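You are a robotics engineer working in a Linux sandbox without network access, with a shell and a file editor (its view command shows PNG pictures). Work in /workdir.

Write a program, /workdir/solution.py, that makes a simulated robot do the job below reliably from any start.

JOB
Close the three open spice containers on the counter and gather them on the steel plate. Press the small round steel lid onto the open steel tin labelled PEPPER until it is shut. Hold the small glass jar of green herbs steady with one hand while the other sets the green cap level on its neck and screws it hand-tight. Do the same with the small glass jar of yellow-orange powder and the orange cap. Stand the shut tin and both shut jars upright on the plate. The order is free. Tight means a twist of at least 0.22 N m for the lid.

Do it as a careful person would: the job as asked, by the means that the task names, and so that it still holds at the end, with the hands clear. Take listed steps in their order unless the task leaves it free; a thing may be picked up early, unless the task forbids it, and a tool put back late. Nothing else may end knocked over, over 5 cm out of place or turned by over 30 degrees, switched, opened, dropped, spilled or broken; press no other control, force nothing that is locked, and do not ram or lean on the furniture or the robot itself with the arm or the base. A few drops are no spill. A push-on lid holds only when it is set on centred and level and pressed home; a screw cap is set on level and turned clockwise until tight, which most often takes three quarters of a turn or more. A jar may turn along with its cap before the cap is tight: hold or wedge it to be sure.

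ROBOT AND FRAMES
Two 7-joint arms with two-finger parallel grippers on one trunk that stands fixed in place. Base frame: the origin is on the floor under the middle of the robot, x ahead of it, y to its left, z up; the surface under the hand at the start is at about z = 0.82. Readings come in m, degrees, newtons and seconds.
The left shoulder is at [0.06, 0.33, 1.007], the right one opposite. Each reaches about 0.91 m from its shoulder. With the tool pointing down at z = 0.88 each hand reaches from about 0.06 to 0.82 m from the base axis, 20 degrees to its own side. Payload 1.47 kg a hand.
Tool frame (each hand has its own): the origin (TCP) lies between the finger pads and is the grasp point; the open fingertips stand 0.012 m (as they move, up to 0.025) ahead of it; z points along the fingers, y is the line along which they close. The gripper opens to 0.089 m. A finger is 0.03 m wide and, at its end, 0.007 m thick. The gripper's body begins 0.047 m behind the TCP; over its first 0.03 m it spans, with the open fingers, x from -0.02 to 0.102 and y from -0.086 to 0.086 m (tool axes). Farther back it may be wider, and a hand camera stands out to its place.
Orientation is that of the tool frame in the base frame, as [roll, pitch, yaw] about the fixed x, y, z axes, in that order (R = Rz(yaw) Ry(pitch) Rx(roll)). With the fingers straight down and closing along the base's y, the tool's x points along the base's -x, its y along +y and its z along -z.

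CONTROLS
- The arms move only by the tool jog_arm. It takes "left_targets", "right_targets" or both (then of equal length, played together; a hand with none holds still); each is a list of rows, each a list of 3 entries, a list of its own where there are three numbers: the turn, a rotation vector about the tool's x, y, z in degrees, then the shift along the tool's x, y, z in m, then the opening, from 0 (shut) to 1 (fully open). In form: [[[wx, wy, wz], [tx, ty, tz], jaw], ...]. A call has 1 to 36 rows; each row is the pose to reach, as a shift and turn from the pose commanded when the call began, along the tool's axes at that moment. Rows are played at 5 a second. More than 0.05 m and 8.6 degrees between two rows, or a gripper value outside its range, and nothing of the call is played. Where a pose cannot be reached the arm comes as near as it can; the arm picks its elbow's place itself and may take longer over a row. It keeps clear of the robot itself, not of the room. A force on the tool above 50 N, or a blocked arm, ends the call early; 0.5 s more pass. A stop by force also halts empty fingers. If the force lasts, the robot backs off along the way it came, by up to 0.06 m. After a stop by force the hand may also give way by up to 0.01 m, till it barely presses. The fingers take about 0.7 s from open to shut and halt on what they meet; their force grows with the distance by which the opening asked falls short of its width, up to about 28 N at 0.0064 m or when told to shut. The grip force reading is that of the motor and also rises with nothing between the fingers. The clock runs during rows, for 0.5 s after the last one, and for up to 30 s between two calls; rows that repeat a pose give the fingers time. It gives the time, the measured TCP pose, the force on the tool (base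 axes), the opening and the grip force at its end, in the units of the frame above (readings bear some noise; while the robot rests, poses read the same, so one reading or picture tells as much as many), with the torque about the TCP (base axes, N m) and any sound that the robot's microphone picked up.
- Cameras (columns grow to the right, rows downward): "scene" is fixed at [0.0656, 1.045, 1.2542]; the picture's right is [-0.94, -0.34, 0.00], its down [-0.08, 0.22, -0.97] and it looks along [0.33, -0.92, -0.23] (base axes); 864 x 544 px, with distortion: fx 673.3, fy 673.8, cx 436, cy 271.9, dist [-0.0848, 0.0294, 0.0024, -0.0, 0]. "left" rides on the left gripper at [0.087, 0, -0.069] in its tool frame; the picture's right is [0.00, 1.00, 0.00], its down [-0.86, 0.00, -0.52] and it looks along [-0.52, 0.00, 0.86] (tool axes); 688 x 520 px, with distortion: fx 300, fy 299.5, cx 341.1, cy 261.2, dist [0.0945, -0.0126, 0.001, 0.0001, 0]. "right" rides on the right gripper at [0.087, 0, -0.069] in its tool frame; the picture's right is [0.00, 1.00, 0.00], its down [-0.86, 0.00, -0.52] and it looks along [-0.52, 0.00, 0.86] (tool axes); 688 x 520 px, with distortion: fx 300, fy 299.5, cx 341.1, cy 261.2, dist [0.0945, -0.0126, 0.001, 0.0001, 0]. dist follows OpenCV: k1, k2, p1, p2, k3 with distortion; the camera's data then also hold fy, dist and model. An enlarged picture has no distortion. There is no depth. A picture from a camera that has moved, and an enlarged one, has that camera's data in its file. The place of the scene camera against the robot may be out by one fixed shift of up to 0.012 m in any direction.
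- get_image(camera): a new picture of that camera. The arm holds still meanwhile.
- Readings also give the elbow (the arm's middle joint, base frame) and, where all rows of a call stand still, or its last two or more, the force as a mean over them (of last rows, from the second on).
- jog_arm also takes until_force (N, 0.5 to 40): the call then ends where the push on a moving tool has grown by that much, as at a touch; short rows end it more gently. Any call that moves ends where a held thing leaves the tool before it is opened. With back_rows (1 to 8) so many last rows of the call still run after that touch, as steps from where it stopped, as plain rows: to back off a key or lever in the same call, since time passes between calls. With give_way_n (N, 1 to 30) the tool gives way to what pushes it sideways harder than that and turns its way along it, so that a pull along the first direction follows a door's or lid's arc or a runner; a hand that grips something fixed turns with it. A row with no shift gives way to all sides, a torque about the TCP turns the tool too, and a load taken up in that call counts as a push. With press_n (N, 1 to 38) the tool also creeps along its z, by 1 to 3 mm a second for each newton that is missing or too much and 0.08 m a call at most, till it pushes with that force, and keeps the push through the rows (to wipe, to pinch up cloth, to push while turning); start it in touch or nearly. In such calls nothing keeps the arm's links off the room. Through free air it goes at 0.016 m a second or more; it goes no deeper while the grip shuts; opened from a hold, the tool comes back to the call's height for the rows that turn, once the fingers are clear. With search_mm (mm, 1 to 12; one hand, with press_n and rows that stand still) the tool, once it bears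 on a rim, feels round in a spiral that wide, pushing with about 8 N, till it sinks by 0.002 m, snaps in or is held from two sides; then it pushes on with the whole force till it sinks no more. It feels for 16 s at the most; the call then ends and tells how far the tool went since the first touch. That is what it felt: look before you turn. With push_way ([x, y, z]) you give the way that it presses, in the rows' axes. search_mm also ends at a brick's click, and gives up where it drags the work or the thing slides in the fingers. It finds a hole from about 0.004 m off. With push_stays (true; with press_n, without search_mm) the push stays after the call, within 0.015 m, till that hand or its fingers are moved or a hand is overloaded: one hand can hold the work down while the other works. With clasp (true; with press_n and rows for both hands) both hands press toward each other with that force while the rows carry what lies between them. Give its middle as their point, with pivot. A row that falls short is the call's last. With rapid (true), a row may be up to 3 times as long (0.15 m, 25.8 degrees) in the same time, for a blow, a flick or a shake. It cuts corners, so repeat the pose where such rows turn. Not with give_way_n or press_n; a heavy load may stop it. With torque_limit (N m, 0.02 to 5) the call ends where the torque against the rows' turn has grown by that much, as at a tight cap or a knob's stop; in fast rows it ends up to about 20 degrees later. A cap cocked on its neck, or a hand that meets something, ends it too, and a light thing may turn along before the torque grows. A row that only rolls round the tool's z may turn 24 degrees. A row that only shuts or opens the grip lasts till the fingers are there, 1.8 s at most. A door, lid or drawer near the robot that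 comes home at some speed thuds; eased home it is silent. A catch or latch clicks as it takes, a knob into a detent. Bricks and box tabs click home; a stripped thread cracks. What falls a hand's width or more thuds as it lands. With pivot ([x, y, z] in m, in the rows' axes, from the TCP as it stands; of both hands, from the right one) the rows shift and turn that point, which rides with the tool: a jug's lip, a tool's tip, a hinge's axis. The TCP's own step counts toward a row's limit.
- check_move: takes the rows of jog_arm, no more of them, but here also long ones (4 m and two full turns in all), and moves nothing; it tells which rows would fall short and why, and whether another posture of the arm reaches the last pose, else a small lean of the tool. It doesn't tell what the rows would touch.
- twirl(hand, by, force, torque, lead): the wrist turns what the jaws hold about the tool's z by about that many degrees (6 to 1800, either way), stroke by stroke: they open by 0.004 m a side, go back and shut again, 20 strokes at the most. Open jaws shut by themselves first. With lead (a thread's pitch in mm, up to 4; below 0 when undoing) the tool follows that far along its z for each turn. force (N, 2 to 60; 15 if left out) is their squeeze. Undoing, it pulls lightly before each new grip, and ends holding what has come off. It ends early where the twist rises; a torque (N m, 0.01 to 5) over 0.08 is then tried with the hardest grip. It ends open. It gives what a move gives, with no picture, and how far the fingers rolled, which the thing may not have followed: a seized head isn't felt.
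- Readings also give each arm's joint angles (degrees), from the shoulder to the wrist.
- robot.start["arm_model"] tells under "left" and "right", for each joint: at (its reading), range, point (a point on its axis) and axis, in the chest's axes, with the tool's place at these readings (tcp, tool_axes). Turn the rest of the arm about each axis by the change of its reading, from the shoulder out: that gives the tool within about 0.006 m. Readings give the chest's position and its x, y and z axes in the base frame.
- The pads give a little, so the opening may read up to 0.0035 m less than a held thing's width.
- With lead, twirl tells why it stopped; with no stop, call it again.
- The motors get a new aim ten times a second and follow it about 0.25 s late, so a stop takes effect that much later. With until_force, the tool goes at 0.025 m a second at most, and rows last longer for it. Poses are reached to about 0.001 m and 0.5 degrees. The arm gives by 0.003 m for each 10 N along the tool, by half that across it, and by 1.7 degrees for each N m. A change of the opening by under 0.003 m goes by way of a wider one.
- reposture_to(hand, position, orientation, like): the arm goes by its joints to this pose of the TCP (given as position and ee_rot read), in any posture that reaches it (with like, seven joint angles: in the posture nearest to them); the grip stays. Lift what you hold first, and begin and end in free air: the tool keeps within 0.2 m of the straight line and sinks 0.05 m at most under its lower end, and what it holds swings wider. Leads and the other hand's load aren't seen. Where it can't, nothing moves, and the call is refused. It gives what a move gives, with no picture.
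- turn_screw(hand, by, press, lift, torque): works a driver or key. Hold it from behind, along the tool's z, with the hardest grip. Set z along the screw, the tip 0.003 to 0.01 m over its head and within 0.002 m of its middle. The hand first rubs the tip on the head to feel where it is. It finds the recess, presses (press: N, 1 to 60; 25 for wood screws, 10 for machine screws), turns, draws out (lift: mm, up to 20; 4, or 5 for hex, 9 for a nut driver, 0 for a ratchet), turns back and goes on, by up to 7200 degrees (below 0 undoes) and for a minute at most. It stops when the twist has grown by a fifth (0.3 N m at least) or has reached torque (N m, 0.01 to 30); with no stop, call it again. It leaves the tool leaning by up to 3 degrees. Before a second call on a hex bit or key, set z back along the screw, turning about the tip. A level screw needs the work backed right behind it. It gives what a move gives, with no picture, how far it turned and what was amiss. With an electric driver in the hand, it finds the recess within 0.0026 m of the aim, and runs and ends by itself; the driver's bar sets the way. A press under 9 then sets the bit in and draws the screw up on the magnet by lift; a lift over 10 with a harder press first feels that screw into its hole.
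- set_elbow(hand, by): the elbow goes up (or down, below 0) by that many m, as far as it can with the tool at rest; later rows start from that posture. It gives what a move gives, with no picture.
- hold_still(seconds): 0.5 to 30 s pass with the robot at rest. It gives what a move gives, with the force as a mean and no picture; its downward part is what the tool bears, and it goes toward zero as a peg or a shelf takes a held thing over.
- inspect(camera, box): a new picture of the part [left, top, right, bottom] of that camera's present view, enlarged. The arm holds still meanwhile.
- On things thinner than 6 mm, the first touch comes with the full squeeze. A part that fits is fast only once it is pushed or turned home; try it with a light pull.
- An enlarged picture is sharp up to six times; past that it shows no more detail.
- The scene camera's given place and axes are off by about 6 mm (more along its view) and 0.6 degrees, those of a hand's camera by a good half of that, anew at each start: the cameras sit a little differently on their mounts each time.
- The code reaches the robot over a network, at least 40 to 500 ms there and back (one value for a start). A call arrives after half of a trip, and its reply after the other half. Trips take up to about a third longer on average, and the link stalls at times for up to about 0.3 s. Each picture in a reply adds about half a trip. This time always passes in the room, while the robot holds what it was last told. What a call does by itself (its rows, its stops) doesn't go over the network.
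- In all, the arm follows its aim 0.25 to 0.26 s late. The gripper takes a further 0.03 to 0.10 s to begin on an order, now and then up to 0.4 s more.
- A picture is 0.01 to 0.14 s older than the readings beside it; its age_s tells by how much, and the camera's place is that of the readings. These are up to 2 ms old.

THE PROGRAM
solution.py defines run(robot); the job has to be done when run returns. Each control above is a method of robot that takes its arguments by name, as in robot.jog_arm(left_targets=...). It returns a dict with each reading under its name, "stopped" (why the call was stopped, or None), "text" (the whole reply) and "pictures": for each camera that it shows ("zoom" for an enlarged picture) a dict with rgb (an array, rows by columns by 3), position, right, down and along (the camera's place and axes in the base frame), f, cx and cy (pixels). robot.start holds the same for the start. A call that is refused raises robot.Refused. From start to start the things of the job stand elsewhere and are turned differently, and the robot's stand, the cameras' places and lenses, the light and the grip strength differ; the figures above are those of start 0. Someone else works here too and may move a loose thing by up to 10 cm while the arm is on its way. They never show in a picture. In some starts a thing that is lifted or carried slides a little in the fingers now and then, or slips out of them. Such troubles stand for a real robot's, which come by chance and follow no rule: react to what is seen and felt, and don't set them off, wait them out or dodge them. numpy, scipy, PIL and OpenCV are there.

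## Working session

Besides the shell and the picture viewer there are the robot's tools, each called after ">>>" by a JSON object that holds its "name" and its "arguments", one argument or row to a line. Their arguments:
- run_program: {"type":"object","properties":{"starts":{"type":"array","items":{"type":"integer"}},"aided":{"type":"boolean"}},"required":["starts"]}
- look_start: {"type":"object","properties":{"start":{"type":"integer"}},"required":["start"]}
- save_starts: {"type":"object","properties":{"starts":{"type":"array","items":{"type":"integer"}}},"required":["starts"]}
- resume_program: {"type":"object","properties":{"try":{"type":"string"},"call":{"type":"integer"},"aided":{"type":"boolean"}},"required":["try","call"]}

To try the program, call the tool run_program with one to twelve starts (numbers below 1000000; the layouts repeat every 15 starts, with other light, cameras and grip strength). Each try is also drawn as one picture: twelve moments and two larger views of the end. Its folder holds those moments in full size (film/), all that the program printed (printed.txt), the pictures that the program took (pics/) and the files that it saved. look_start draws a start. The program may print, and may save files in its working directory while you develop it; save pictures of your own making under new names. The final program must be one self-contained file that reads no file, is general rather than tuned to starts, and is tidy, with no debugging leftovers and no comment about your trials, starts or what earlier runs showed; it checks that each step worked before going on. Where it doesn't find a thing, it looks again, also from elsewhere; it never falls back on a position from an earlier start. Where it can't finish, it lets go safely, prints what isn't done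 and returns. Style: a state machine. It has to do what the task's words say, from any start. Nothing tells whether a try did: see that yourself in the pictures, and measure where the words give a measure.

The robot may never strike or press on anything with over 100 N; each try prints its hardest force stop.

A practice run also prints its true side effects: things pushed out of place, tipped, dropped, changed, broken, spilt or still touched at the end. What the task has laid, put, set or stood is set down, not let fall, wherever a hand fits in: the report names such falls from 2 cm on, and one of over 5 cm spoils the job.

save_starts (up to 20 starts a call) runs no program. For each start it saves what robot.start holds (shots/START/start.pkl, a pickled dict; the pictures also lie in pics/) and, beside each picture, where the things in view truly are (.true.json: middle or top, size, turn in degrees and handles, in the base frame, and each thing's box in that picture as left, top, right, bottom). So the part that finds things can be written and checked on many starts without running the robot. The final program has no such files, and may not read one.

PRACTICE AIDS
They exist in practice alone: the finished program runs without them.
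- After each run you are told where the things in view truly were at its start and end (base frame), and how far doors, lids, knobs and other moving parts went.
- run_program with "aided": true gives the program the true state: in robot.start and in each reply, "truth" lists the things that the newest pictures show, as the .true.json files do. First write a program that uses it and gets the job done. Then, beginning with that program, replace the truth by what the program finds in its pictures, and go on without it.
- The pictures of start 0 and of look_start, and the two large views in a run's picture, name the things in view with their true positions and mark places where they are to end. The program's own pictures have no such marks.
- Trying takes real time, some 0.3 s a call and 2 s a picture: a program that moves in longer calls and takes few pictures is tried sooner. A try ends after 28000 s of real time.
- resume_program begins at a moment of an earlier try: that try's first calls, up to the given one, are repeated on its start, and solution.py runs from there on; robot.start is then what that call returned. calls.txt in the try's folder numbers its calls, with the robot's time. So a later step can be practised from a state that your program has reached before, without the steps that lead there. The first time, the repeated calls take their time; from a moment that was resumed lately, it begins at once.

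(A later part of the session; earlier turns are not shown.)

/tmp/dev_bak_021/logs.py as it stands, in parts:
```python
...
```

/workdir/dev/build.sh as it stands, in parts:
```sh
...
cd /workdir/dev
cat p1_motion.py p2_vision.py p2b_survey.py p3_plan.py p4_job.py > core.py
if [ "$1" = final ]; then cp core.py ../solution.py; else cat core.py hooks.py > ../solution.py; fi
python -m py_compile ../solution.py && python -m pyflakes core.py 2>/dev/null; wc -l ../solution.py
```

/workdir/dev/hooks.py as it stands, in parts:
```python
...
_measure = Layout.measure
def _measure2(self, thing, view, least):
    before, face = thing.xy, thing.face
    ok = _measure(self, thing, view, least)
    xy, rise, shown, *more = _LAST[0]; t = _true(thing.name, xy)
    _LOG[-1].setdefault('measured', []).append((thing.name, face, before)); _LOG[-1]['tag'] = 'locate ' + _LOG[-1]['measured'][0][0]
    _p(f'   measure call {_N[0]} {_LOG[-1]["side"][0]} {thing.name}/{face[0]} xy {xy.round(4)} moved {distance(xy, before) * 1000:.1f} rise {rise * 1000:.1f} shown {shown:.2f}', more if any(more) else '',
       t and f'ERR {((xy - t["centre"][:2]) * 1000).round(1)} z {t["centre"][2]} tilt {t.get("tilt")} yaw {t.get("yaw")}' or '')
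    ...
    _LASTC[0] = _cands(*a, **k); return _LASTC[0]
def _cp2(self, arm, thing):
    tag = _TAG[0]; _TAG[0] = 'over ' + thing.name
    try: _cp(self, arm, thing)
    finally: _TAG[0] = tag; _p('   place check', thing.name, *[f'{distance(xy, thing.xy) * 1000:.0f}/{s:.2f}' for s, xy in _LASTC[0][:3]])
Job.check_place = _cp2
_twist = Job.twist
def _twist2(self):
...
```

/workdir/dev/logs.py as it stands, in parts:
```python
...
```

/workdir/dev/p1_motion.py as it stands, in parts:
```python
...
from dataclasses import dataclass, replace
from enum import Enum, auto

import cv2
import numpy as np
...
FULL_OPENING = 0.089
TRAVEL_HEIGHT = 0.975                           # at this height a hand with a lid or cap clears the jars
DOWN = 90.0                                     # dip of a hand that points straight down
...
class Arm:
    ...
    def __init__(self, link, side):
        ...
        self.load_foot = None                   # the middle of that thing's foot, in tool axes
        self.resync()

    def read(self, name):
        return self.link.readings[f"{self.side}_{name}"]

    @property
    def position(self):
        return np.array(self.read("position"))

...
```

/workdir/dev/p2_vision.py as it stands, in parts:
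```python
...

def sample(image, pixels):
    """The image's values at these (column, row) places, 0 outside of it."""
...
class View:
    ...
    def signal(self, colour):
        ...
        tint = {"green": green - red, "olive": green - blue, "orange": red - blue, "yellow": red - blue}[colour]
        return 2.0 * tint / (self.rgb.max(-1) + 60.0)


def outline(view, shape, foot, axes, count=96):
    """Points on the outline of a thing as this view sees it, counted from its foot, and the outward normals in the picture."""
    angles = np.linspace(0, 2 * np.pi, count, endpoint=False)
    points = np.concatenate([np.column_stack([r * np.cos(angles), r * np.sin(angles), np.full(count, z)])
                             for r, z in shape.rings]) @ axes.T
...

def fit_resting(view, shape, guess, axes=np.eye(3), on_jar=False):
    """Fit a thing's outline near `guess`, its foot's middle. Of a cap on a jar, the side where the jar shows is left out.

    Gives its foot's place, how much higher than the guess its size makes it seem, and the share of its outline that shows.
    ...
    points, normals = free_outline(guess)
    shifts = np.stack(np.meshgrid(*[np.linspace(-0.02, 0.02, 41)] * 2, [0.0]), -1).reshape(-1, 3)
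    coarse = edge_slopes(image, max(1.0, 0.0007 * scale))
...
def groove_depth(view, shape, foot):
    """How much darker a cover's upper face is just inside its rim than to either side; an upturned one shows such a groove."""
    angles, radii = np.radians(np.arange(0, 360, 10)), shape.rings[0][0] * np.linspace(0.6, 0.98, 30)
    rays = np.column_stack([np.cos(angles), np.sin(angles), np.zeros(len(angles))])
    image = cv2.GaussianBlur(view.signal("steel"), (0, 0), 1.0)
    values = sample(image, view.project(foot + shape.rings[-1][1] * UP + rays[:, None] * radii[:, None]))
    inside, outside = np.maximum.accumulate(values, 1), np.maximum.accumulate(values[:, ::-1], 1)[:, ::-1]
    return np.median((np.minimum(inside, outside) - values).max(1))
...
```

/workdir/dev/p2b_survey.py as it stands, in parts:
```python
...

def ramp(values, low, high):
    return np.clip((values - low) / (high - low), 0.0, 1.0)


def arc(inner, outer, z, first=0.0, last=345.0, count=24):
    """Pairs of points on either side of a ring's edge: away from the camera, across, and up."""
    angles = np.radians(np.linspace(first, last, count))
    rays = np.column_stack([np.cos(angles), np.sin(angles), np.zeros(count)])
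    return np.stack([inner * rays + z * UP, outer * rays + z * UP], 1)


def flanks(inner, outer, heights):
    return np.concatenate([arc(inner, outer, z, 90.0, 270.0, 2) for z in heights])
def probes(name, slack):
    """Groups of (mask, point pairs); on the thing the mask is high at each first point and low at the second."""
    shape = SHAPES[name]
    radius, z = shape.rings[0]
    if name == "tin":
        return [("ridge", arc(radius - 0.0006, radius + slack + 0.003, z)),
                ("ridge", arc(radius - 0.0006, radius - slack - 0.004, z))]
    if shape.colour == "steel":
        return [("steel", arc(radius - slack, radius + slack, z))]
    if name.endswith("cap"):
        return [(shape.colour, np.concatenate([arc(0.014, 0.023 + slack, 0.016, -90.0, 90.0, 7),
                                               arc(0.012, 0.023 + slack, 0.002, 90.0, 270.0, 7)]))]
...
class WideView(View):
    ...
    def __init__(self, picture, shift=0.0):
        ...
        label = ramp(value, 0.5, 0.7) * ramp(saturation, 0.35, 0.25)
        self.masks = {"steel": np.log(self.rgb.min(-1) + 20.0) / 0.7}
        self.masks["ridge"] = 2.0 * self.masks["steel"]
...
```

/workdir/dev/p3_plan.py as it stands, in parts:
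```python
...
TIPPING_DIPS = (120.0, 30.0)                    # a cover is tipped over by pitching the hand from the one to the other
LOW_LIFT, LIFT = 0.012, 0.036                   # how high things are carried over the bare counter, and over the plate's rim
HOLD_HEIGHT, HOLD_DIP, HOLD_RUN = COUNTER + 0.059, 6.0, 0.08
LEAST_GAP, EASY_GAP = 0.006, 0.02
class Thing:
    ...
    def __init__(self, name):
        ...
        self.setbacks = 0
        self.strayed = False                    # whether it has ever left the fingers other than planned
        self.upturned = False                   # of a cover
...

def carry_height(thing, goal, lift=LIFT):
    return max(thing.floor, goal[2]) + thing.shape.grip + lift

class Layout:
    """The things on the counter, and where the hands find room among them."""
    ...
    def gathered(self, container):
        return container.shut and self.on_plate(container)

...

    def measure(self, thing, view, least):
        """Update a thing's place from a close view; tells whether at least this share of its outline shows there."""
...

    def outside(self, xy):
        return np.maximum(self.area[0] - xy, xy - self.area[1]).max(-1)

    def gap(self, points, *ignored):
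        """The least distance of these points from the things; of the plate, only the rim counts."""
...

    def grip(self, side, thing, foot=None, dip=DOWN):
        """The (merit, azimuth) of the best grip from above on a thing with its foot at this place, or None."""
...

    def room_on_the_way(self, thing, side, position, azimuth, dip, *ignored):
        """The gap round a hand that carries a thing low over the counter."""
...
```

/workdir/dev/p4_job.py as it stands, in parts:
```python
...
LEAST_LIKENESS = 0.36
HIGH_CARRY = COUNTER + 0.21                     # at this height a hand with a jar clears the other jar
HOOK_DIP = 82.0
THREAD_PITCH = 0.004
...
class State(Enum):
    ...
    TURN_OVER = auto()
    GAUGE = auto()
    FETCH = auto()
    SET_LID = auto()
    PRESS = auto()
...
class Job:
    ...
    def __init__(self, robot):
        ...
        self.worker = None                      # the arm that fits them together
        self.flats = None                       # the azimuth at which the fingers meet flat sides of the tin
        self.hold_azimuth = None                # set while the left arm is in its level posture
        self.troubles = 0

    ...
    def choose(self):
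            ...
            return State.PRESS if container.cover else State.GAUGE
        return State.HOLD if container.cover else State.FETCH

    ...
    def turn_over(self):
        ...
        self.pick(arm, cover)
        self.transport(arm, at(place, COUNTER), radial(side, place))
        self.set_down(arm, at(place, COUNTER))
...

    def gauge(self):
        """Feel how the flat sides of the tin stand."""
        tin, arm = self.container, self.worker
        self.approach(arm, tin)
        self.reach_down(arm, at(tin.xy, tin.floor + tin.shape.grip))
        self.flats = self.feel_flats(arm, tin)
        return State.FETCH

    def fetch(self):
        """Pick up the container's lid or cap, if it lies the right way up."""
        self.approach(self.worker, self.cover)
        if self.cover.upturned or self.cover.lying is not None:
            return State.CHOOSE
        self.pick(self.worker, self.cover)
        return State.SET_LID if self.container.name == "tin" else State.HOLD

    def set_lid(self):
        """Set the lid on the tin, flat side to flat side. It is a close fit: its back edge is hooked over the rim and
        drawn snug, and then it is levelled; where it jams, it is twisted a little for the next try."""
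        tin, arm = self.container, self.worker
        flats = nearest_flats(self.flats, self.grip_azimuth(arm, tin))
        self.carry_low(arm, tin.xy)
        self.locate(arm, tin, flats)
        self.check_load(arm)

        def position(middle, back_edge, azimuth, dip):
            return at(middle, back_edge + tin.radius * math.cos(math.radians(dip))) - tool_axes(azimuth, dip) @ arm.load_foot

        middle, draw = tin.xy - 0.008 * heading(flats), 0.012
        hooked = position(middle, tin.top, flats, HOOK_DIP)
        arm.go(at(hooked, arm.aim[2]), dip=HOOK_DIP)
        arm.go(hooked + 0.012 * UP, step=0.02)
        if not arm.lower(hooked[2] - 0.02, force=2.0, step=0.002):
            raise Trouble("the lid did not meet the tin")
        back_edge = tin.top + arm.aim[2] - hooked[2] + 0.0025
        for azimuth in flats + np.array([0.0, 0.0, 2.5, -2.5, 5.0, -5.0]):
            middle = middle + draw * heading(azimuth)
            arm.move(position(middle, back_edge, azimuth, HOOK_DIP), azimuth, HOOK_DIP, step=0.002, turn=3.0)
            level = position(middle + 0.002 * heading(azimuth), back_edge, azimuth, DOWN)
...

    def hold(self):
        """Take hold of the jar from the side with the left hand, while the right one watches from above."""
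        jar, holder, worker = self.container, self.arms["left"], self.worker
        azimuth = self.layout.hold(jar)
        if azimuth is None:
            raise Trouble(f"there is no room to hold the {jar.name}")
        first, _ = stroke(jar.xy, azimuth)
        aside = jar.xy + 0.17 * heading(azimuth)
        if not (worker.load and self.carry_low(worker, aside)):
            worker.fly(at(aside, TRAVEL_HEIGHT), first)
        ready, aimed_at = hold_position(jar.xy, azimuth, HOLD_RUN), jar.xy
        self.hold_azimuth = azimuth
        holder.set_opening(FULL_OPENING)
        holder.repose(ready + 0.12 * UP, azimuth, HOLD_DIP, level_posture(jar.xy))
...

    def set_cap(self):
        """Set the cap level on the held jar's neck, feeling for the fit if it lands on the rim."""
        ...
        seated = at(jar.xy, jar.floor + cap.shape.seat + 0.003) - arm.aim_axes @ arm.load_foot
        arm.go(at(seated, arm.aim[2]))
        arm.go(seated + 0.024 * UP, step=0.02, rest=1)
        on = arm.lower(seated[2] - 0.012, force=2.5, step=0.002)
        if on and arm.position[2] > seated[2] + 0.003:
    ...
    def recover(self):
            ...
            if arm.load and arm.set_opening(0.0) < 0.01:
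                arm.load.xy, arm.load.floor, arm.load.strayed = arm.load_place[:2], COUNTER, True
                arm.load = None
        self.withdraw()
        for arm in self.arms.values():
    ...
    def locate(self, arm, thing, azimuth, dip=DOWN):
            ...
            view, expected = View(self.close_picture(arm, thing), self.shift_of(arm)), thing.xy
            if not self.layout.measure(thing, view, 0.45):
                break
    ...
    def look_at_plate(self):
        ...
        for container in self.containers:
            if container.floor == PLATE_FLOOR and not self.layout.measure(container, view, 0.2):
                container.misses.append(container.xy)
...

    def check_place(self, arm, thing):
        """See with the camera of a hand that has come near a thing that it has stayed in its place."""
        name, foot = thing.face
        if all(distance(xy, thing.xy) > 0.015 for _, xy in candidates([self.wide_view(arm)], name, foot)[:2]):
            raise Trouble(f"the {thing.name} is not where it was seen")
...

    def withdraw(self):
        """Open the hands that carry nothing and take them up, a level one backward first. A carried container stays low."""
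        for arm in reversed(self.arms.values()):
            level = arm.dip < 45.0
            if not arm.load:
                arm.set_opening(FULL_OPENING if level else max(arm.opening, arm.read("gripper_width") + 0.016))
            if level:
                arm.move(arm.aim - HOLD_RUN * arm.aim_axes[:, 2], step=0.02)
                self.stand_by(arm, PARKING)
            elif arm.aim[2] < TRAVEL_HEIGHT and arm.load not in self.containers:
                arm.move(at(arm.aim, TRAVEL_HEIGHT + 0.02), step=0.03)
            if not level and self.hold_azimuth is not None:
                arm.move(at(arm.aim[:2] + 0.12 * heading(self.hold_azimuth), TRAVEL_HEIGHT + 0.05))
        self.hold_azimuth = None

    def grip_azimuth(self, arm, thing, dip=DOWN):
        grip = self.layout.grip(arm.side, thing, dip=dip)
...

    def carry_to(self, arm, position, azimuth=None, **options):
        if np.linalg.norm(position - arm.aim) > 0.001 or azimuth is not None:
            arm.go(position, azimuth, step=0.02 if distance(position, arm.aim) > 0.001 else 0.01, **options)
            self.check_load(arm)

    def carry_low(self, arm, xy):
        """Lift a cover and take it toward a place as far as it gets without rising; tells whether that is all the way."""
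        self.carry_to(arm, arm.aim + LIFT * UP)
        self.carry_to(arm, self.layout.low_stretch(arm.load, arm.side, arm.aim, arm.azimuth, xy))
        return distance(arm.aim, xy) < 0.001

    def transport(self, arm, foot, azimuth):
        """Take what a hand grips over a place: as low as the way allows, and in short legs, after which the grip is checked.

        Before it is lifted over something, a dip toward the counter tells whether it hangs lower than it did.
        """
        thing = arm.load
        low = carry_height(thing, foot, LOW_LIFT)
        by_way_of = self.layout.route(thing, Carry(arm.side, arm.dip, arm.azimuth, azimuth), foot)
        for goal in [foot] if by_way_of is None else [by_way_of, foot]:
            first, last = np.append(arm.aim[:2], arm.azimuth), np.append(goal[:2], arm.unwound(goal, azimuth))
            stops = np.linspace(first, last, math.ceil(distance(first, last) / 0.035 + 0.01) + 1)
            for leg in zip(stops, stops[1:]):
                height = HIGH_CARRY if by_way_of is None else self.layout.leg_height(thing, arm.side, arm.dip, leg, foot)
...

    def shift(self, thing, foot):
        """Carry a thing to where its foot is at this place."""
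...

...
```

```bash
cd /workdir; cat > /tmp/v2.py <<'E'
import sys; sys.path.insert(0,'/workdir/dev')
from logs import *
L=load('022_*')
ims=[];lab=[]
def add(s,n):
    e=min((e for e in L if e['start']==s),key=lambda e:abs(e['n']-n)); ims.append(pic(e)['rgb']); lab.append(f"{s} {e['n']} {e['tag']}")
for s,n in ((101,101),(102,114),(102,162),(102,207),(107,529),(101,430)): add(s,n)
es=[e for e in L if e['start']==105 and e['tag'].startswith('locate plate')]
for e in es[1:4]: add(105,e['n'])
sheet(ims,3,430,'/tmp/a.png',lab)
E
python3 /tmp/v2.py; dev/tr.sh 022 105 'SLIP tin' 70 170
```

```text
  ** SLIP tin at [.6271 .0849 .9255] w .0785 -> .0002 call 128
     call 129 l [.6397, .0804, .9296] F [.4, -.7, 1.5] w .0002 touch 
  TROUBLE the left hand was touch call 129 {left: ([.6397, .0804, .9296], .0002), right: ([.3598, -.5001, 1.1502], .0888)}
RECOVER call 129 t 182.4 tin
SURVEY call 136 t 19.2 tin
   identify {plate: [.691, .041], g jar: [.431, .004], o jar: [.441, -.292], tin: [.64, .081], g cap: [.549, .031], o cap: [.579, -.171]} False
   identify {plate: [.691, .041], g jar: [.435, -.007], o jar: [.438, -.29], tin: [.64, .081], g cap: [.549, .03], o cap: [.578, -.171]} False
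   identify {plate: [.691, .04], g jar: [.431, -.001], o jar: [.439, -.289], tin: [.64, .081], g cap: [.549, .03], o cap: [.578, -.171]} False
   identify {plate: [.691, .04], g jar: [.432, -.0], o jar: [.439, -.289], tin: [.64, .081], g cap: [.549, .03], o cap: [.578, -.171]} False
GATHER call 160 t 224.2 tin
   measure call 165 l plate/plate xy [.6919 .0405] moved 1.0 rise 1.5 shown 1.00  ERR [-.1 -.5] z .83 tilt 0 yaw -3.0
   measure call 170 r tin/lid xy [.6506 .0813] moved 11.0 rise 4.5 shown .10  ERR [-17.4  33.3] z .861 tilt 0 yaw 154.0
  TROUBLE the tin is not where it was seen call 170 {left: ([.36, .5001, 1.1504], .0889), right: ([.555, .0225, 1.0027], .0888)}
RECOVER call 170 t 247.6 tin
SURVEY call 175 t 252.9 tin
   identify {plate: [.691, .041], g jar: [.432, .005], o jar: [.443, -.292], tin: [.57, -.45], g cap: [.549, .03], o cap: [.578, -.171]} True
GATHER call 181 t 257.6 tin
   measure call 185 l plate/plate xy [.6918 .0406] moved 1.1 rise 1.6 shown .99  ERR [-.2 -.4] z .83 tilt 0 yaw -3.0
   measure call 190 r tin/lid xy [ .5744 -.4657] moved 16.1 rise 2.2 shown .23  ERR [ -93.6 -513.7] z .861 tilt 0 yaw 154.0
  TROUBLE the tin is not where it was seen call 190 {left: ([.3599, .5004, 1.15], .0889), right: ([.4695, -.4261, 1.0012], .0888)}
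RECOVER call 190 t 271.3 tin
SURVEY call 195 t 276.6 tin
   identify {plate: [.691, .04], g jar: [.431, .004], o jar: [.441, -.292], tin: [.57, -.45], g cap: [.549, .029], o cap: [.579, -.171]} True
GATHER call 201 t 281.2 tin
   measure call 205 l plate/plate xy [.6919 .0406] moved 1.3 rise 1.8 shown .99  ERR [-.1 -.4] z .83 tilt 0 yaw -3.0
   measure call 212 r tin/lid xy [ .575  -.4655] moved 16.2 rise 3.1 shown .20  ERR [ -93.  -513.5] z .861 tilt 0 yaw 154.0
  TROUBLE the tin is not where it was seen call 212 {left: ([.3601, .5002, 1.1501], .0889), right: ([.4709, -.4264, 1.0008], .0888)}
RECOVER call 212 t 297.0 tin
SURVEY call 217 t 302.3 tin
   identify {plate: [.69, .041], g jar: [.431, .004], o jar: [.44, -.294], tin: [.57, -.45, LOST], g cap: [.549, .03], o cap: [.579, -.171]} False
   identify {plate: [.69, .041], g jar: [.431, -.001], o jar: [.44, -.291], tin: [.57, -.45, LOST], g cap: [.549, .03], o cap: [.579, -.171]} False
   identify {plate: [.69, .04], g jar: [.431, -.001], o jar: [.44, -.29], tin: [.57, -.45, LOST], g cap: [.549, .03], o cap: [.578, -.171]} False
   identify {plate: [.69, .04], g jar: [.432, .002], o jar: [.441, -.289], tin: [.57, -.45, LOST], g cap: [.549, .029], o cap: [.578, -.171]} False
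FETCH call 243 t 35.4 g jar
   measure call 246 r g cap/g cap xy [.5501 .0294] moved .7 rise -1.9 shown 1.00  ERR [ .1 -.6] z .829 tilt 0 yaw -9.0
HOLD call 250 t 362.4 g jar
   place check g jar 4/.73 21/.47 305/.33
   measure call 260 r g jar/g jar xy [ .4338 -.0058] moved 7.7 rise -2.3 shown .83  ERR [-.2 -.8] z .87 tilt 0 yaw 179.0
   measure call 264 r g jar/g jar xy [ .4339 -.0056] moved .2 rise -3.4 shown .61  ERR [-.1 -.6] z .87 tilt 0 yaw 179.0
SET_CAP call 264 t 388.4 g jar
     call 267 r [.4313, -.0043, .9455] F [.3, .0, -.8] w .0386 touch 
     call 268 r [.434, -.0027, .9342] F [-1.6, -.8, 4.3] w .0386  [the right tool went since the first touch: [.0014, .0017, .0]]
SCREW call 268 t 411.9 g jar
GATHER call 317 t 48.8 g jar
   measure call 323 l plate/plate xy [.692  .0407] moved 2.0 rise 1.4 shown .99  ERR [ 0.  -.3] z .83 tilt 0 yaw -3.0
   measure call 328 r g jar/g cap xy [ .4332 -.0062] moved .9 rise -3.7 shown 1.00  ERR [-.8 -1.2] z .87 tilt 0 yaw 179.0
  ** SLIP g jar at [ .5779 -.0055  .9337] w .0421 -> .0366 call 346
  TROUBLE the g jar has slipped call 347 {left: ([.3603, .5002, 1.15], .089), right: ([.6084, -.0023, .9336], .0366)}
RECOVER call 347 t 525.2 g jar
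     call 353 r [.5499, -.0294, .9329] F [1.2, .5, .7] w .0366 touch 
SURVEY call 358 t 543.0 g jar
   identify {plate: [.698, .042], g jar: [.524, -.036], o jar: [.443, -.289], tin: [.57, -.45, LOST], o cap: [.579, -.171]} False
   identify {plate: [.698, .043], g jar: [.524, -.035], o jar: [.442, -.288], tin: [.57, -.45, LOST], o cap: [.579, -.172]} False
   identify {plate: [.698, .042], g jar: [.524, -.035], o jar: [.443, -.288], tin: [.57, -.45, LOST], o cap: [.579, -.172]} False
   identify {plate: [.698, .042], g jar: [.524, -.035], o jar: [.442, -.286], tin: [.57, -.45, LOST], o cap: [.579, -.172]} False
GATHER call 382 t 575.5 g jar
   measure call 388 l plate/plate xy [.699  .0425] moved 1.3 rise 1.7 shown 1.00  ERR [-0.  -.5] z .83 tilt 0 yaw -1.0
   measure call 393 r g jar/g cap xy [ .5242 -.0332] moved 2.1 rise -3.8 shown .98  ERR [-.8 -1.2] z .87 tilt 0 yaw 161.0
     call 411 r [.6935, .0039, .9271] F [.2, -.8, -.8] w .0419 touch 
  TROUBLE the right hand was touch call 411 {left: ([.3601, .5003, 1.1502], .089), right: ([.6935, .0039, .9271], .0419)}
RECOVER call 411 t 625.2 g jar
     call 417 r [.649, -.1092, .8944] F [.2, .5, .5] w .0418 touch 
SURVEY call 422 t 645.8 g jar
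   identify {plate: [.699, .044], g jar: [.649, -.111], o jar: [.441, -.294], tin: [.57, -.45, LOST], o cap: [.579, -.171]} False
   identify {plate: [.698, .043], g jar: [.648, -.112], o jar: [.441, -.292], tin: [.57, -.45, LOST], o cap: [.578, -.172]} False
   identify {plate: [.698, .042], g jar: [.648, -.112], o jar: [.442, -.291], tin: [.57, -.45, LOST], o cap: [.578, -.172]} False
   identify {plate: [.698, .043], g jar: [.649, -.112], o jar: [.441, -.291], tin: [.57, -.45, LOST], o cap: [.579, -.172]} False
GATHER call 446 t 679.1 g jar
   measure call 450 l plate/plate xy [.6994 .0426] moved 1.3 rise 1.9 shown 1.00  ERR [ .4 -.4] z .83 tilt 0 yaw -1.0
   measure call 455 r g jar/g cap xy [ .6487 -.1101] moved 1.5 rise -3.8 shown .97  ERR [-.3 -1.1] z .87 tilt 0 yaw 155.0
```

View /tmp/a.png

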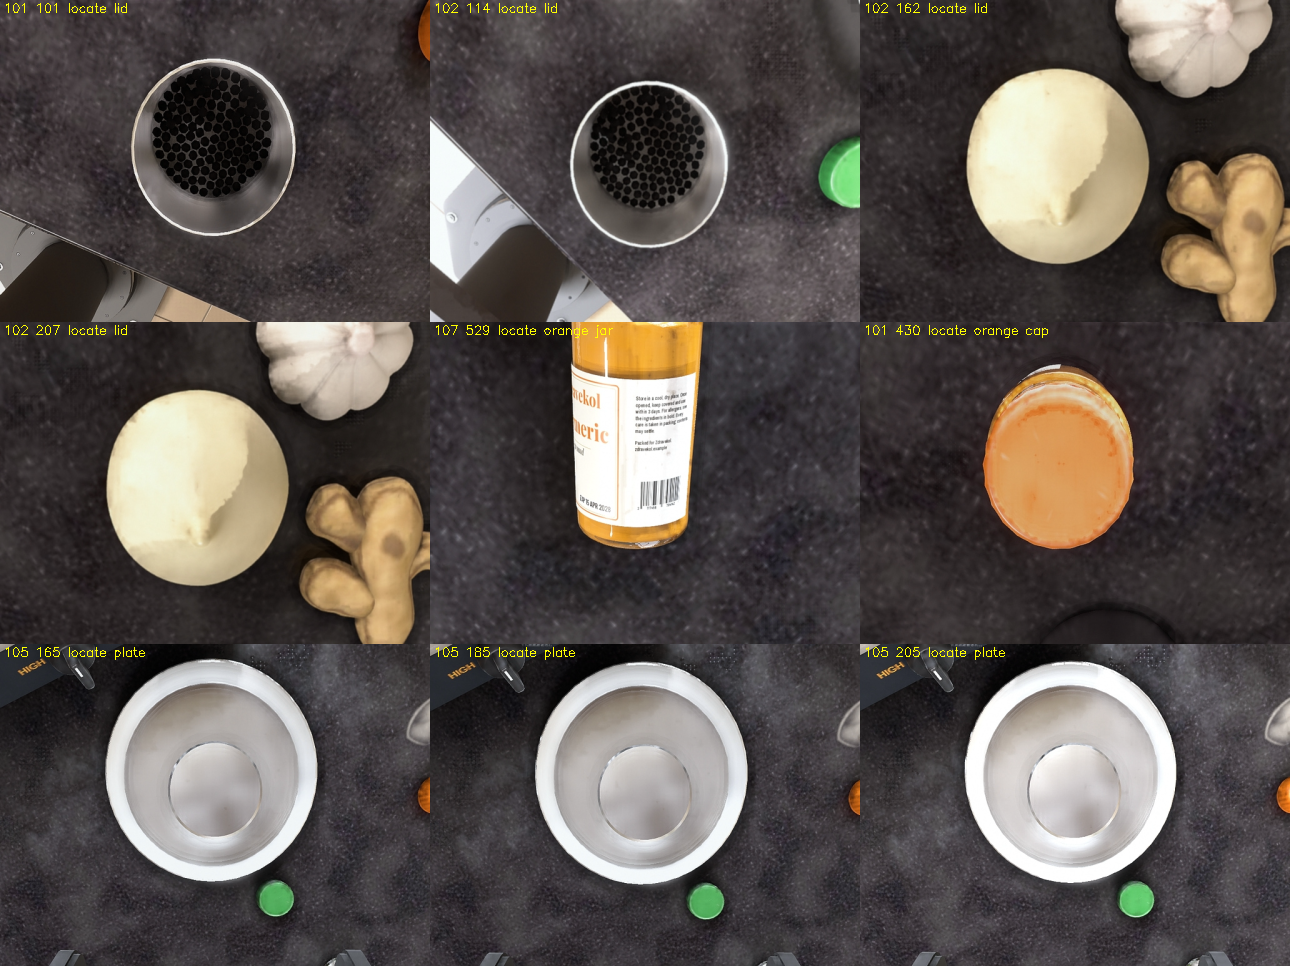

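```bash
cd /workdir/dev
cat > t_face.py <<'E'
from logs import *
exec(open('p1_motion.py').read() + open('p2_vision.py').read() + open('p2b_survey.py').read())
def face(view, foot, shape):
    pts = np.concatenate([arc(0, r, shape.height)[:, 1] for r in (.008, .016, .024)])
    rgb = np.median(sample(view.rgb, view.project(foot + pts)), 0)
    out = np.median(sample(view.rgb, view.project(foot + arc(0, .05, shape.height)[:, 1])), 0)
    lo = np.percentile(sample(view.rgb, view.project(foot + pts)).mean(1), 25)
    return np.ptp(rgb) / rgb.max(), (rgb[1] - rgb[2]) / rgb.max(), lo, np.log((lo + 20) / (out.mean() + 20))
res = {}
for e in load('02[0-2]_*') + load('019_*'):
    if e['key'] != 'zoom': continue
    if e['tag'] == 'upturned lid': name, fz, xy, kind = 'lid', .82, e['known']['lid'][0], 'upturned'
    elif e.get('measured') and e['measured'][0][1][0] in ('lid', 'tin'):
        n, (name, fz), xy = e['measured'][0]; kind = f'{n}/{name}/{fz:.2f}' + (' onion' if xy[1] < -.4 else '')
    else: continue
    v = View(pic(e), 0 if e['mount'] is None else Rotation.from_euler('xyz', e['readings'][e['side'] + '_ee_rot'], degrees=True).as_matrix() @ e['mount'])
    xy, rise, shown = fit_resting(v, SHAPES[name], at(xy, fz))
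    res.setdefault(kind, []).append((*face(v, at(xy, fz), SHAPES[name]), shown, rise))
np.set_printoptions(precision=2, suppress=True, linewidth=200)
for k, v in res.items():
    v = np.array(v); print(k, len(v), '\n  min', v.min(0), '\n  max', v.max(0))
E
python3 t_face.py
```

```text
lid/lid/0.82 93 
  min [ 0.01 -0.08 43.07 -0.04  0.04 -0.01] 
  max [  0.18   0.08 218.02   1.09   1.     0.01]
upturned 12 
  min [  0.07   0.02 150.02   0.8    1.     0.  ] 
  max [  0.18   0.08 180.25   0.95   1.     0.  ]
tin/tin/0.82 60 
  min [ 0.03 -0.09  2.46 -1.26  0.1  -0.  ] 
  max [  0.37   0.17 198.59   1.05   1.     0.01]
tin/lid/0.88 50 
  min [  0.    -0.07 138.51   0.04   0.11  -0.  ] 
  max [  0.18   0.07 243.78   1.27   1.     0.  ]
lid/lid/0.89 8 
  min [ 0.   -0.    3.77 -1.18  1.   -0.02] 
  max [  0.4    0.17 174.42   0.97   1.    -0.  ]
lid/lid/0.82 onion 2 
  min [  0.22   0.17 201.73   1.4    0.53   0.01] 
  max [  0.22   0.17 206.92   1.43   0.82   0.01]
tin/lid/0.88 onion 2 
  min [  0.11   0.11 202.42   1.05   0.2    0.  ] 
  max [  0.15   0.11 229.78   1.07   0.24   0.  ]
tin/lid/0.89 1 
  min [  0.06  -0.02 158.3    0.37   0.6   -0.  ] 
  max [  0.06  -0.02 158.3    0.37   0.6   -0.  ]
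```

```bash
cd /workdir/dev; cat t_plan.py; cat > /tmp/e.py <<'E'
import sys; sys.path.insert(0,'/workdir/dev')
from ed import F
f=F('p1_motion.py')
f.rep('from enum import Enum, auto\n','from enum import Enum, auto\nfrom itertools import groupby\n')
f.rep('''TRAVEL_HEIGHT = 0.975                           # at this height a hand with a lid or cap clears the jars''',
      '''TRAVEL_HEIGHT = 0.975                           # at this height an empty hand clears the jars''')
f.rep('''                    self.resync()
                break
        return reply
''','''                    self.resync()
                if "left the tool" not in reply["stopped"]:
                    break
                if self.load:
                    raise Trouble(f"the {self.load.name} has slipped out of the fingers")
                return self.move(position, azimuth, dip, step, turn, rest, **options)
        return reply
''')
f=F('p2_vision.py')
f.rep('''def sample(image, pixels):''','''def ramp(values, low, high):
    return np.clip((values - low) / (high - low), 0.0, 1.0)


def arc(inner, outer, z, first=0.0, last=345.0, count=24):
    """Pairs of level points on either side of a ring's edge."""
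    angles = np.radians(np.linspace(first, last, count))
    rays = np.column_stack([np.cos(angles), np.sin(angles), np.zeros(count)])
    return np.stack([inner * rays + z * UP, outer * rays + z * UP], 1)


def sample(image, pixels):''')
f.rep('''        return 2.0 * tint / (self.rgb.max(-1) + 60.0)
''','''        return 2.0 * tint / (self.rgb.max(-1) + 60.0)

    def plain(self):
        """An image that is 1 where the picture is bright and not yellowish, as on the lid's face, and 0 elsewhere."""
        value = self.rgb.max(-1) + 1.0
        return ramp(value, 70.0, 120.0) * ramp((self.rgb[..., 1] - self.rgb[..., 2]) / value, 0.16, 0.09)
''')
f.rep('axes=np.eye(3), on_jar=False):','axes=np.eye(3), on_jar=False, reach=0.02):')
f.rep('''Fit a thing's outline near `guess`, its foot's middle. Of a cap on a jar, the side where the jar shows is left out.
''','''Fit a thing's outline with its foot's middle within reach of `guess`. Of a cap on a jar, the jar's side is left out.
''')
f.rep('np.linspace(-0.02, 0.02, 41)','np.arange(-reach, reach + 0.0005, 0.001)')
f.rep('''    angles, radii = np.radians(np.arange(0, 360, 10)), shape.rings[0][0] * np.linspace(0.6, 0.98, 30)
    rays = np.column_stack([np.cos(angles), np.sin(angles), np.zeros(len(angles))])
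    image = cv2.GaussianBlur(view.signal("steel"), (0, 0), 1.0)
    values = sample(image, view.project(foot + shape.rings[-1][1] * UP + rays[:, None] * radii[:, None]))
''','''    radius, height = shape.rings[-1]
    rays = np.linspace(*arc(0.6 * radius, 0.98 * radius, height, last=350.0, count=36).swapaxes(0, 1), 30, axis=1)
    values = sample(cv2.GaussianBlur(view.signal("steel"), (0, 0), 1.0), view.project(foot + rays))
''')
f=F('p2b_survey.py')
f.between('def ramp(','def flanks(','')
f.rep('''    """Groups of (mask, point pairs); on the thing the mask is high at each first point and low at the second."""''',
'''    """Groups of (mask, point pairs); on the thing the mask is high at each first point and low at the second.

    The points count from its foot: away from the camera, across, and up.
    """''')
f.rep('''    if shape.colour == "steel":
        return [("steel", arc(radius - slack, radius + slack, z))]
''','''    if shape.colour == "steel":
        face = [("plain", arc(0.015, radius + slack + 0.004, z))] if name == "lid" else []
        return [("steel", arc(radius - slack, radius + slack, z)), *face]
''')
f.rep('self.masks = {"steel": np.log(self.rgb.min(-1) + 20.0) / 0.7}','self.masks = {"steel": np.log(self.rgb.min(-1) + 20.0) / 0.7, "plain": self.plain()}')
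f=F('p3_plan.py')
f.rep('''LOW_LIFT, LIFT = 0.012, 0.036                   # how high things are carried over the bare counter, and over the plate's rim
''','''HOP = (0.006, 0.016)                            # over the bare counter, things are carried between these heights
CLEARANCE, LOW_THINGS = 0.014, 0.04             # how high they pass over another thing, and a lift that clears the low ones
''')
f.rep("self.strayed = False                    # whether it has ever left the fingers other than planned","self.strayed = False                    # whether it last left the fingers other than planned")
f.between('def carry_height(','class Layout:','')
f.rep('return container.shut and self.on_plate(container)','return container.shut and self.on_plate(container) and not container.strayed')
f.between('    def measure(','    def outside(','''    def measure(self, thing, view):
        """Update a thing's place from a close view; tells whether it shows there. On the plate less of an outline shows."""
        name, foot = thing.face
        on_plate, lying, upturned = thing.floor == PLATE_FLOOR, None, False
        if thing.name in COVERS.values():
            xy, rise, shown, lying, upturned = fit_cover(view, thing.shape, at(thing.xy, foot))
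        else:
            xy, rise, shown = fit_resting(view, SHAPES[name], at(thing.xy, foot), on_jar=name == "orange cap",
                                          reach=0.06 if on_plate and thing.strayed else 0.02)
        if name == "lid":
            shown *= np.median(sample(view.plain(), view.project(at(xy, thing.top) + arc(0.01, 0.02, 0.0))))
        if shown < (0.2 if on_plate else 0.45) or abs(rise) > 0.035:
            return False
        self.place(thing, xy, thing.floor)
        thing.lying, thing.upturned, thing.misses = lying, upturned, []
        return True

''')
f.between('    def gap(','    def grip(','''    def gaps(self, points, *ignored):
        """How far each of these points is beside each thing, and above it; of the plate, only the rim counts."""
        others = self.others(*ignored)
        out = np.linalg.norm(points[:, None, :2] - [thing.xy for thing in others], axis=-1)
        hollow = [PLATE_FLOOR_RADIUS if thing.name == "plate" else -1.0 for thing in others]
        return np.maximum(out - [thing.radius for thing in others], hollow - out), points[:, 2:] - [thing.top for thing in others]

    def gap(self, points, *ignored):
        return np.maximum(*self.gaps(points, *ignored)).min()

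''')
f.between('    def room_on_the_way(','    def hold(','''    def way(self, thing, carry, goal):
        """The short legs on which a thing is carried over a place, round the tall things in between.

        Each is given by the x, y and azimuth at its end, and by how high the thing is lifted on it: 0 over the bare counter.
        """
        first, last = np.append(thing.xy, carry.first), np.append(goal[:2], carry.last)
        hand, foot = hand_points(2 * thing.radius), arc(0.0, thing.radius, -thing.shape.grip)[:, 1]
        crossed = [other for other in self.others()
                   if other.name == "plate" or min(distance(other.xy, first), distance(other.xy, last)) < other.radius]

        def points(pose, lift):
            return at(pose, COUNTER + thing.shape.grip + lift) + np.concatenate([hand @ tool_axes(pose[2], carry.dip).T, foot])

        def room(pose):
            in_reach = reaches(carry.side, at(pose, COUNTER + thing.shape.grip + LOW_THINGS), pose[2], carry.dip)
            return self.gap(points(pose, LOW_THINGS), *crossed) if in_reach else -1.0

        def margin(pose):
            return min(EASY_GAP, at_ends + 0.2 * min(distance(pose, first), distance(pose, last)))

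        def lift(pose):
            beside, above = self.gaps(points(pose, 0.0), thing)
            needed = np.max(CLEARANCE - above, where=beside < margin(pose), initial=0.0)
            return needed if needed > HOP[0] else 0.0

        def stretches(xy):
            corners = (first, np.append(xy, carry.last), last)
            return [np.linspace(a, b, math.ceil(max(distance(a, b) / 0.012, abs(b[2] - a[2]) / 15.0)) + 1)
                    for a, b in zip(corners, corners[1:])]

        at_ends = max(min(room(first), room(last)) - 0.004, 0.0)
        corners = sorted([last[:2], first[:2], *self.grid(0.04)], key=lambda xy: distance(first, xy) + 1.001 * distance(xy, last))
        corner = next((xy for xy in corners if all(room(pose) >= margin(pose) for pose in np.concatenate(stretches(xy)))), last[:2])
        legs = []
        for poses in stretches(corner):
            lifts = list(map(lift, poses))
            steps = zip(poses[1:], map(max, lifts, lifts[1:]))
            for _, leg in groupby(steps, key=lambda step: (step[1] > 0.0, distance(step[0], poses[0]) // 0.048)):
                ends, needs = zip(*leg)
                legs.append((ends[-1], max(needs)))
        return legs

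''')
f=F('p4_job.py')
f.between('HIGH_CARRY =','HOOK_DIP =','')
f.rep('    GAUGE = auto()\n','    GAUGE = auto()\n    SIGHT = auto()\n')
f.rep('''        self.flats = None                       # the azimuth at which the fingers meet flat sides of the tin
        self.hold_azimuth = None                # set while the left arm is in its level posture
''','''        self.work_azimuth = None                # of that hand when it sets the cover on
        self.hold_azimuth = None                # of the left hand when it holds a jar
''')
f.rep('return State.HOLD if container.cover else State.FETCH','return State.SIGHT')
f.between('    def gauge(','        def position(middle, back_edge','''    def gauge(self):
        """Measure the tin from close by, and feel how its flat sides stand."""
        tin, arm = self.container, self.worker
        self.approach(arm, tin)
        self.reach_down(arm, at(tin.xy, tin.floor + tin.shape.grip))
        self.work_azimuth = self.feel_flats(arm, tin)
        return State.FETCH

    def sight(self):
        """Measure the jar from close by, and settle from which side it will be held."""
        jar, arm = self.container, self.worker
        arm.set_opening(jar.opening)
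        self.locate(arm, jar, stroke(jar.xy, self.layout.hold(jar))[0])
        self.hold_azimuth = self.layout.hold(jar)
        if self.hold_azimuth is None:
            return State.CHOOSE
        self.work_azimuth = stroke(jar.xy, self.hold_azimuth)[0]
        if not jar.cover:
            return State.FETCH
        self.reach_down(arm, at(jar.xy, jar.face[1] + jar.cover.shape.grip + 0.003), self.work_azimuth)
        return State.HOLD

    def fetch(self):
        """Pick up the container's lid or cap, if it lies the right way up, and take it over the container."""
        container, cover, arm = self.container, self.cover, self.worker
        self.approach(arm, cover)
        if cover.upturned or cover.lying is not None:
            return State.CHOOSE
        self.pick(arm, cover)
        self.transport(arm, container.xy, self.work_azimuth)
        return State.SET_LID if container.name == "tin" else State.HOLD

    def set_lid(self):
        """Set the lid on the tin, flat side to flat side. It is a close fit: its back edge is hooked over the rim and
        drawn snug, and then it is levelled; where it jams, it is twisted a little for the next try."""
        tin, arm, flats = self.container, self.worker, self.work_azimuth

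''')
f.rep('''        arm.go(at(hooked, arm.aim[2]), dip=HOOK_DIP)
        arm.go(hooked + 0.012 * UP, step=0.02)
''','''        arm.go(hooked + 0.012 * UP, dip=HOOK_DIP, step=0.02, rest=1)
''')
f.between('    def hold(','    def set_cap(','''    def hold(self):
        """Take hold of the jar from the side with the left hand, while the right one waits just over it."""
        jar, holder, azimuth = self.container, self.arms["left"], self.hold_azimuth
        holder.set_opening(FULL_OPENING)
        holder.repose(hold_position(jar.xy, azimuth, HOLD_RUN + 0.03) + 0.12 * UP, azimuth, HOLD_DIP, level_posture(jar.xy))
        self.check_place(holder, jar, 0.025)
        holder.go(hold_position(jar.xy, azimuth, HOLD_RUN), step=0.02, until_force=6.0)
        holder.go(hold_position(jar.xy, azimuth), step=0.02, until_force=4.0)
        if not jar.fills(holder.set_opening(0.0)):
            raise Trouble(f"the left hand has no hold of the {jar.name}")
        return State.SCREW if jar.cover else State.SET_CAP

''')
f.rep('''        arm.go(at(seated, arm.aim[2]))
        arm.go(seated + 0.024 * UP, step=0.02, rest=1)
''','''        arm.go(seated + 0.024 * UP, rest=1)
''')
f.rep('''                arm.load.xy, arm.load.floor, arm.load.strayed = arm.load_place[:2], COUNTER, True
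                arm.load = None
''','''                arm.load.strayed = True
                self.let_go(arm)
''')
f.rep('self.layout.measure(thing, view, 0.45)','self.layout.measure(thing, view)')
f.rep('self.layout.measure(container, view, 0.2)','self.layout.measure(container, view)')
f.rep('def check_place(self, arm, thing):','def check_place(self, arm, thing, tolerance):')
f.rep('distance(xy, thing.xy) > 0.015 for _, xy in','distance(xy, thing.xy) > tolerance for _, xy in')
f.rep('self.check_place(arm, self.layout["plate"])','self.check_place(arm, self.layout["plate"], 0.011)')
f.between('    def withdraw(','    def grip_azimuth(','''    def withdraw(self):
        """Open the hands that carry nothing and take them away, a level one backward first. A cover is only lifted a little."""
        for arm in reversed(self.arms.values()):
            if arm.dip < 45.0:
                arm.set_opening(FULL_OPENING)
                arm.move(arm.aim - HOLD_RUN * arm.aim_axes[:, 2], step=0.02)
                arm.move(arm.aim - 0.03 * arm.aim_axes[:, 2] + 0.12 * UP)
                self.stand_by(arm, PARKING)
            elif not arm.load:
                arm.set_opening(max(arm.opening, arm.read("gripper_width") + 0.016))
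                arm.move(at(arm.aim, max(arm.aim[2], TRAVEL_HEIGHT)), step=0.03)
            elif arm.load not in self.containers:
                arm.move(arm.aim + 0.025 * UP, step=0.01)

''')
f.between('    def carry_to(','    def shift(','''    def carry_to(self, arm, position, azimuth=None, **options):
        arm.go(position, azimuth, step=0.02, **options)
        self.check_load(arm)

    def transport(self, arm, xy, azimuth):
        """Take what a hand grips over a place, as low as the way allows.

        It may slide in the fingers, and must not be dragged then. So over the bare counter it goes in rising hops, with a dip
        in between that tells whether it hangs lower than it did; and a container that is lifted higher stops at a touch.
        """
        thing, hopped = arm.load, False
        for pose, lift in self.layout.way(thing, Carry(arm.side, arm.dip, arm.azimuth, arm.unwound(xy, azimuth)), xy):
            lowest, highest = self.layout.floor_at(arm.aim) + thing.shape.grip + np.array(HOP)
            if (hopped or not lift) and arm.aim[2] > lowest and arm.lower(lowest, force=3.0):
                raise Trouble(f"the {thing.name} has slid down in the fingers")
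            first, last = [COUNTER + thing.shape.grip + lift] * 2 if lift else (lowest, highest)
            if arm.aim[2] < first - 0.001:
                self.carry_to(arm, at(arm.aim, first))
            guard = {"until_force": 3.5} if lift and thing in self.containers else {}
            self.carry_to(arm, at(pose, last), pose[2], **guard)
            hopped = not lift

''')
f.rep('''            self.check_place(arm, self.layout["plate"], 0.011)
        self.set_down(arm, foot)''','''            self.check_place(arm, self.layout["plate"], 0.011)
        self.set_down(arm, foot)''')
f.rep('''            raise Trouble(f"the {arm.load.name} found no footing")
''','''            raise Trouble(f"the {arm.load.name} found no footing")
        arm.load.strayed = False
''')
f.between('        stays = thing in self.containers','        arm.lower(COUNTER + thing.shape.grip - 0.014','''        stays = self.layout.is_free(thing, thing.xy, 0.004) and self.layout.grip(arm.side, thing, dip=dip)
        for xy in [] if stays else self.layout.free_places(thing):
            grip = self.layout.grip(arm.side, thing, at(xy, COUNTER), dip)
            if grip:
                for pose, lift in self.layout.way(thing, Carry(arm.side, dip, arm.azimuth, arm.unwound(xy, grip[1])), xy):
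                    arm.move(at(arm.aim, max(arm.aim[2], COUNTER + thing.shape.grip + lift + 0.04)), step=0.02)
                    arm.move(at(pose, arm.aim[2]), pose[2], dip, step=0.02)
                break
''')
f.rep('self.transport(arm, at(place, COUNTER), radial(side, place))','self.transport(arm, place, radial(side, place))')
f=F('hooks.py')
f.rep('def _measure2(self, thing, view, least):','def _measure2(self, thing, view):')
f.rep('_measure(self, thing, view, least)','_measure(self, thing, view)')
f.rep('def _cp2(self, arm, thing):','def _cp2(self, arm, thing, tol):')
f.rep('_cp(self, arm, thing)\n','_cp(self, arm, thing, tol)\n')
f.rep("shown {shown:.2f}', more","shown {shown:.2f}' + ' REJECTED' * (not ok), more")
f.rep('_twist = Job.twist','''_way = Layout.way
def _way2(self, thing, carry, goal):
    t = _time.process_time(); legs = _way(self, thing, carry, goal)
    _p(f'   way {thing.name} {carry.side[0]} dip {carry.dip:.0f} az {carry.first:.0f}>{carry.last:.0f} lifts', *[f'{l * 1000:.0f}' for _, l in legs], f'({_time.process_time() - t:.1f}s)'); return legs
Layout.way = _way2
_twist = Job.twist''')
E
python3 /tmp/e.py; ./build.sh
```

```text
import time, sys, itertools
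exec(''.join(open(f).read() for f in ('p1_motion.py', 'p2_vision.py', 'p2b_survey.py', 'p3_plan.py')))
import pickle
L = pickle.load(open('layouts.pkl', 'rb'))
def play(P, order=tuple(COVERS)):
    W = Layout()
    for n, xy in P.items(): W[n].xy = np.array(xy, float)
    pl = [t.xy for t in W.others()]; W.area = np.min(pl, 0), np.max(pl, 0)
    out = []; c = None
    for step in range(14):
        pending = [W[n] for n in order if not W.gathered(W[n])]
        if not pending: return True, out
        c = c if c in pending else pending[0]
        if W.hindrances(c):
            t, xy = W.helpful_move(c)
            if t is None: return False, out + ['stuck ' + c.name]
            k = W.carry(t, at(xy, COUNTER)); via = W.route(t, k, at(xy, COUNTER))
            out.append(f'MOVE {t.name} {distance(t.xy, xy):.2f} {k.side[0]}{k.dip:.0f} {"HIGH" if via is None else ""}'); t.xy = xy; t.floor = COUNTER
        elif not c.shut:
            g = W.grip(W.closing_side(c)[1], W[COVERS[c.name]])
            out.append(f'{c.name[0]} {g[0]*1000:.0f}'); c.cover = W[COVERS[c.name]]; c.shut = True
        else:
            s = W.slot(c); k = W.carry(c, s); via = W.route(c, k, s)
            out.append(f'{k.side[0]}{k.dip:.0f} ' + ('HIGH' if via is None else f'+{distance(c.xy, via) + distance(via, s) - distance(c.xy, s):.2f}')); c.xy = s[:2]; c.floor = PLATE_FLOOR
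    return False, out
if __name__ == '__main__':
    for order in (itertools.permutations(COVERS) if len(sys.argv) > 1 else [tuple(COVERS)]):
        print(order)
        for s in L:
            t0 = time.time(); ok, out = play(L[s], order)
            if len(sys.argv) == 1 or not ok or 'HIGH' in ' '.join(out): print(s, ok, round(time.time() - t0, 1), ' | '.join(out))
1543 ../solution.py
```

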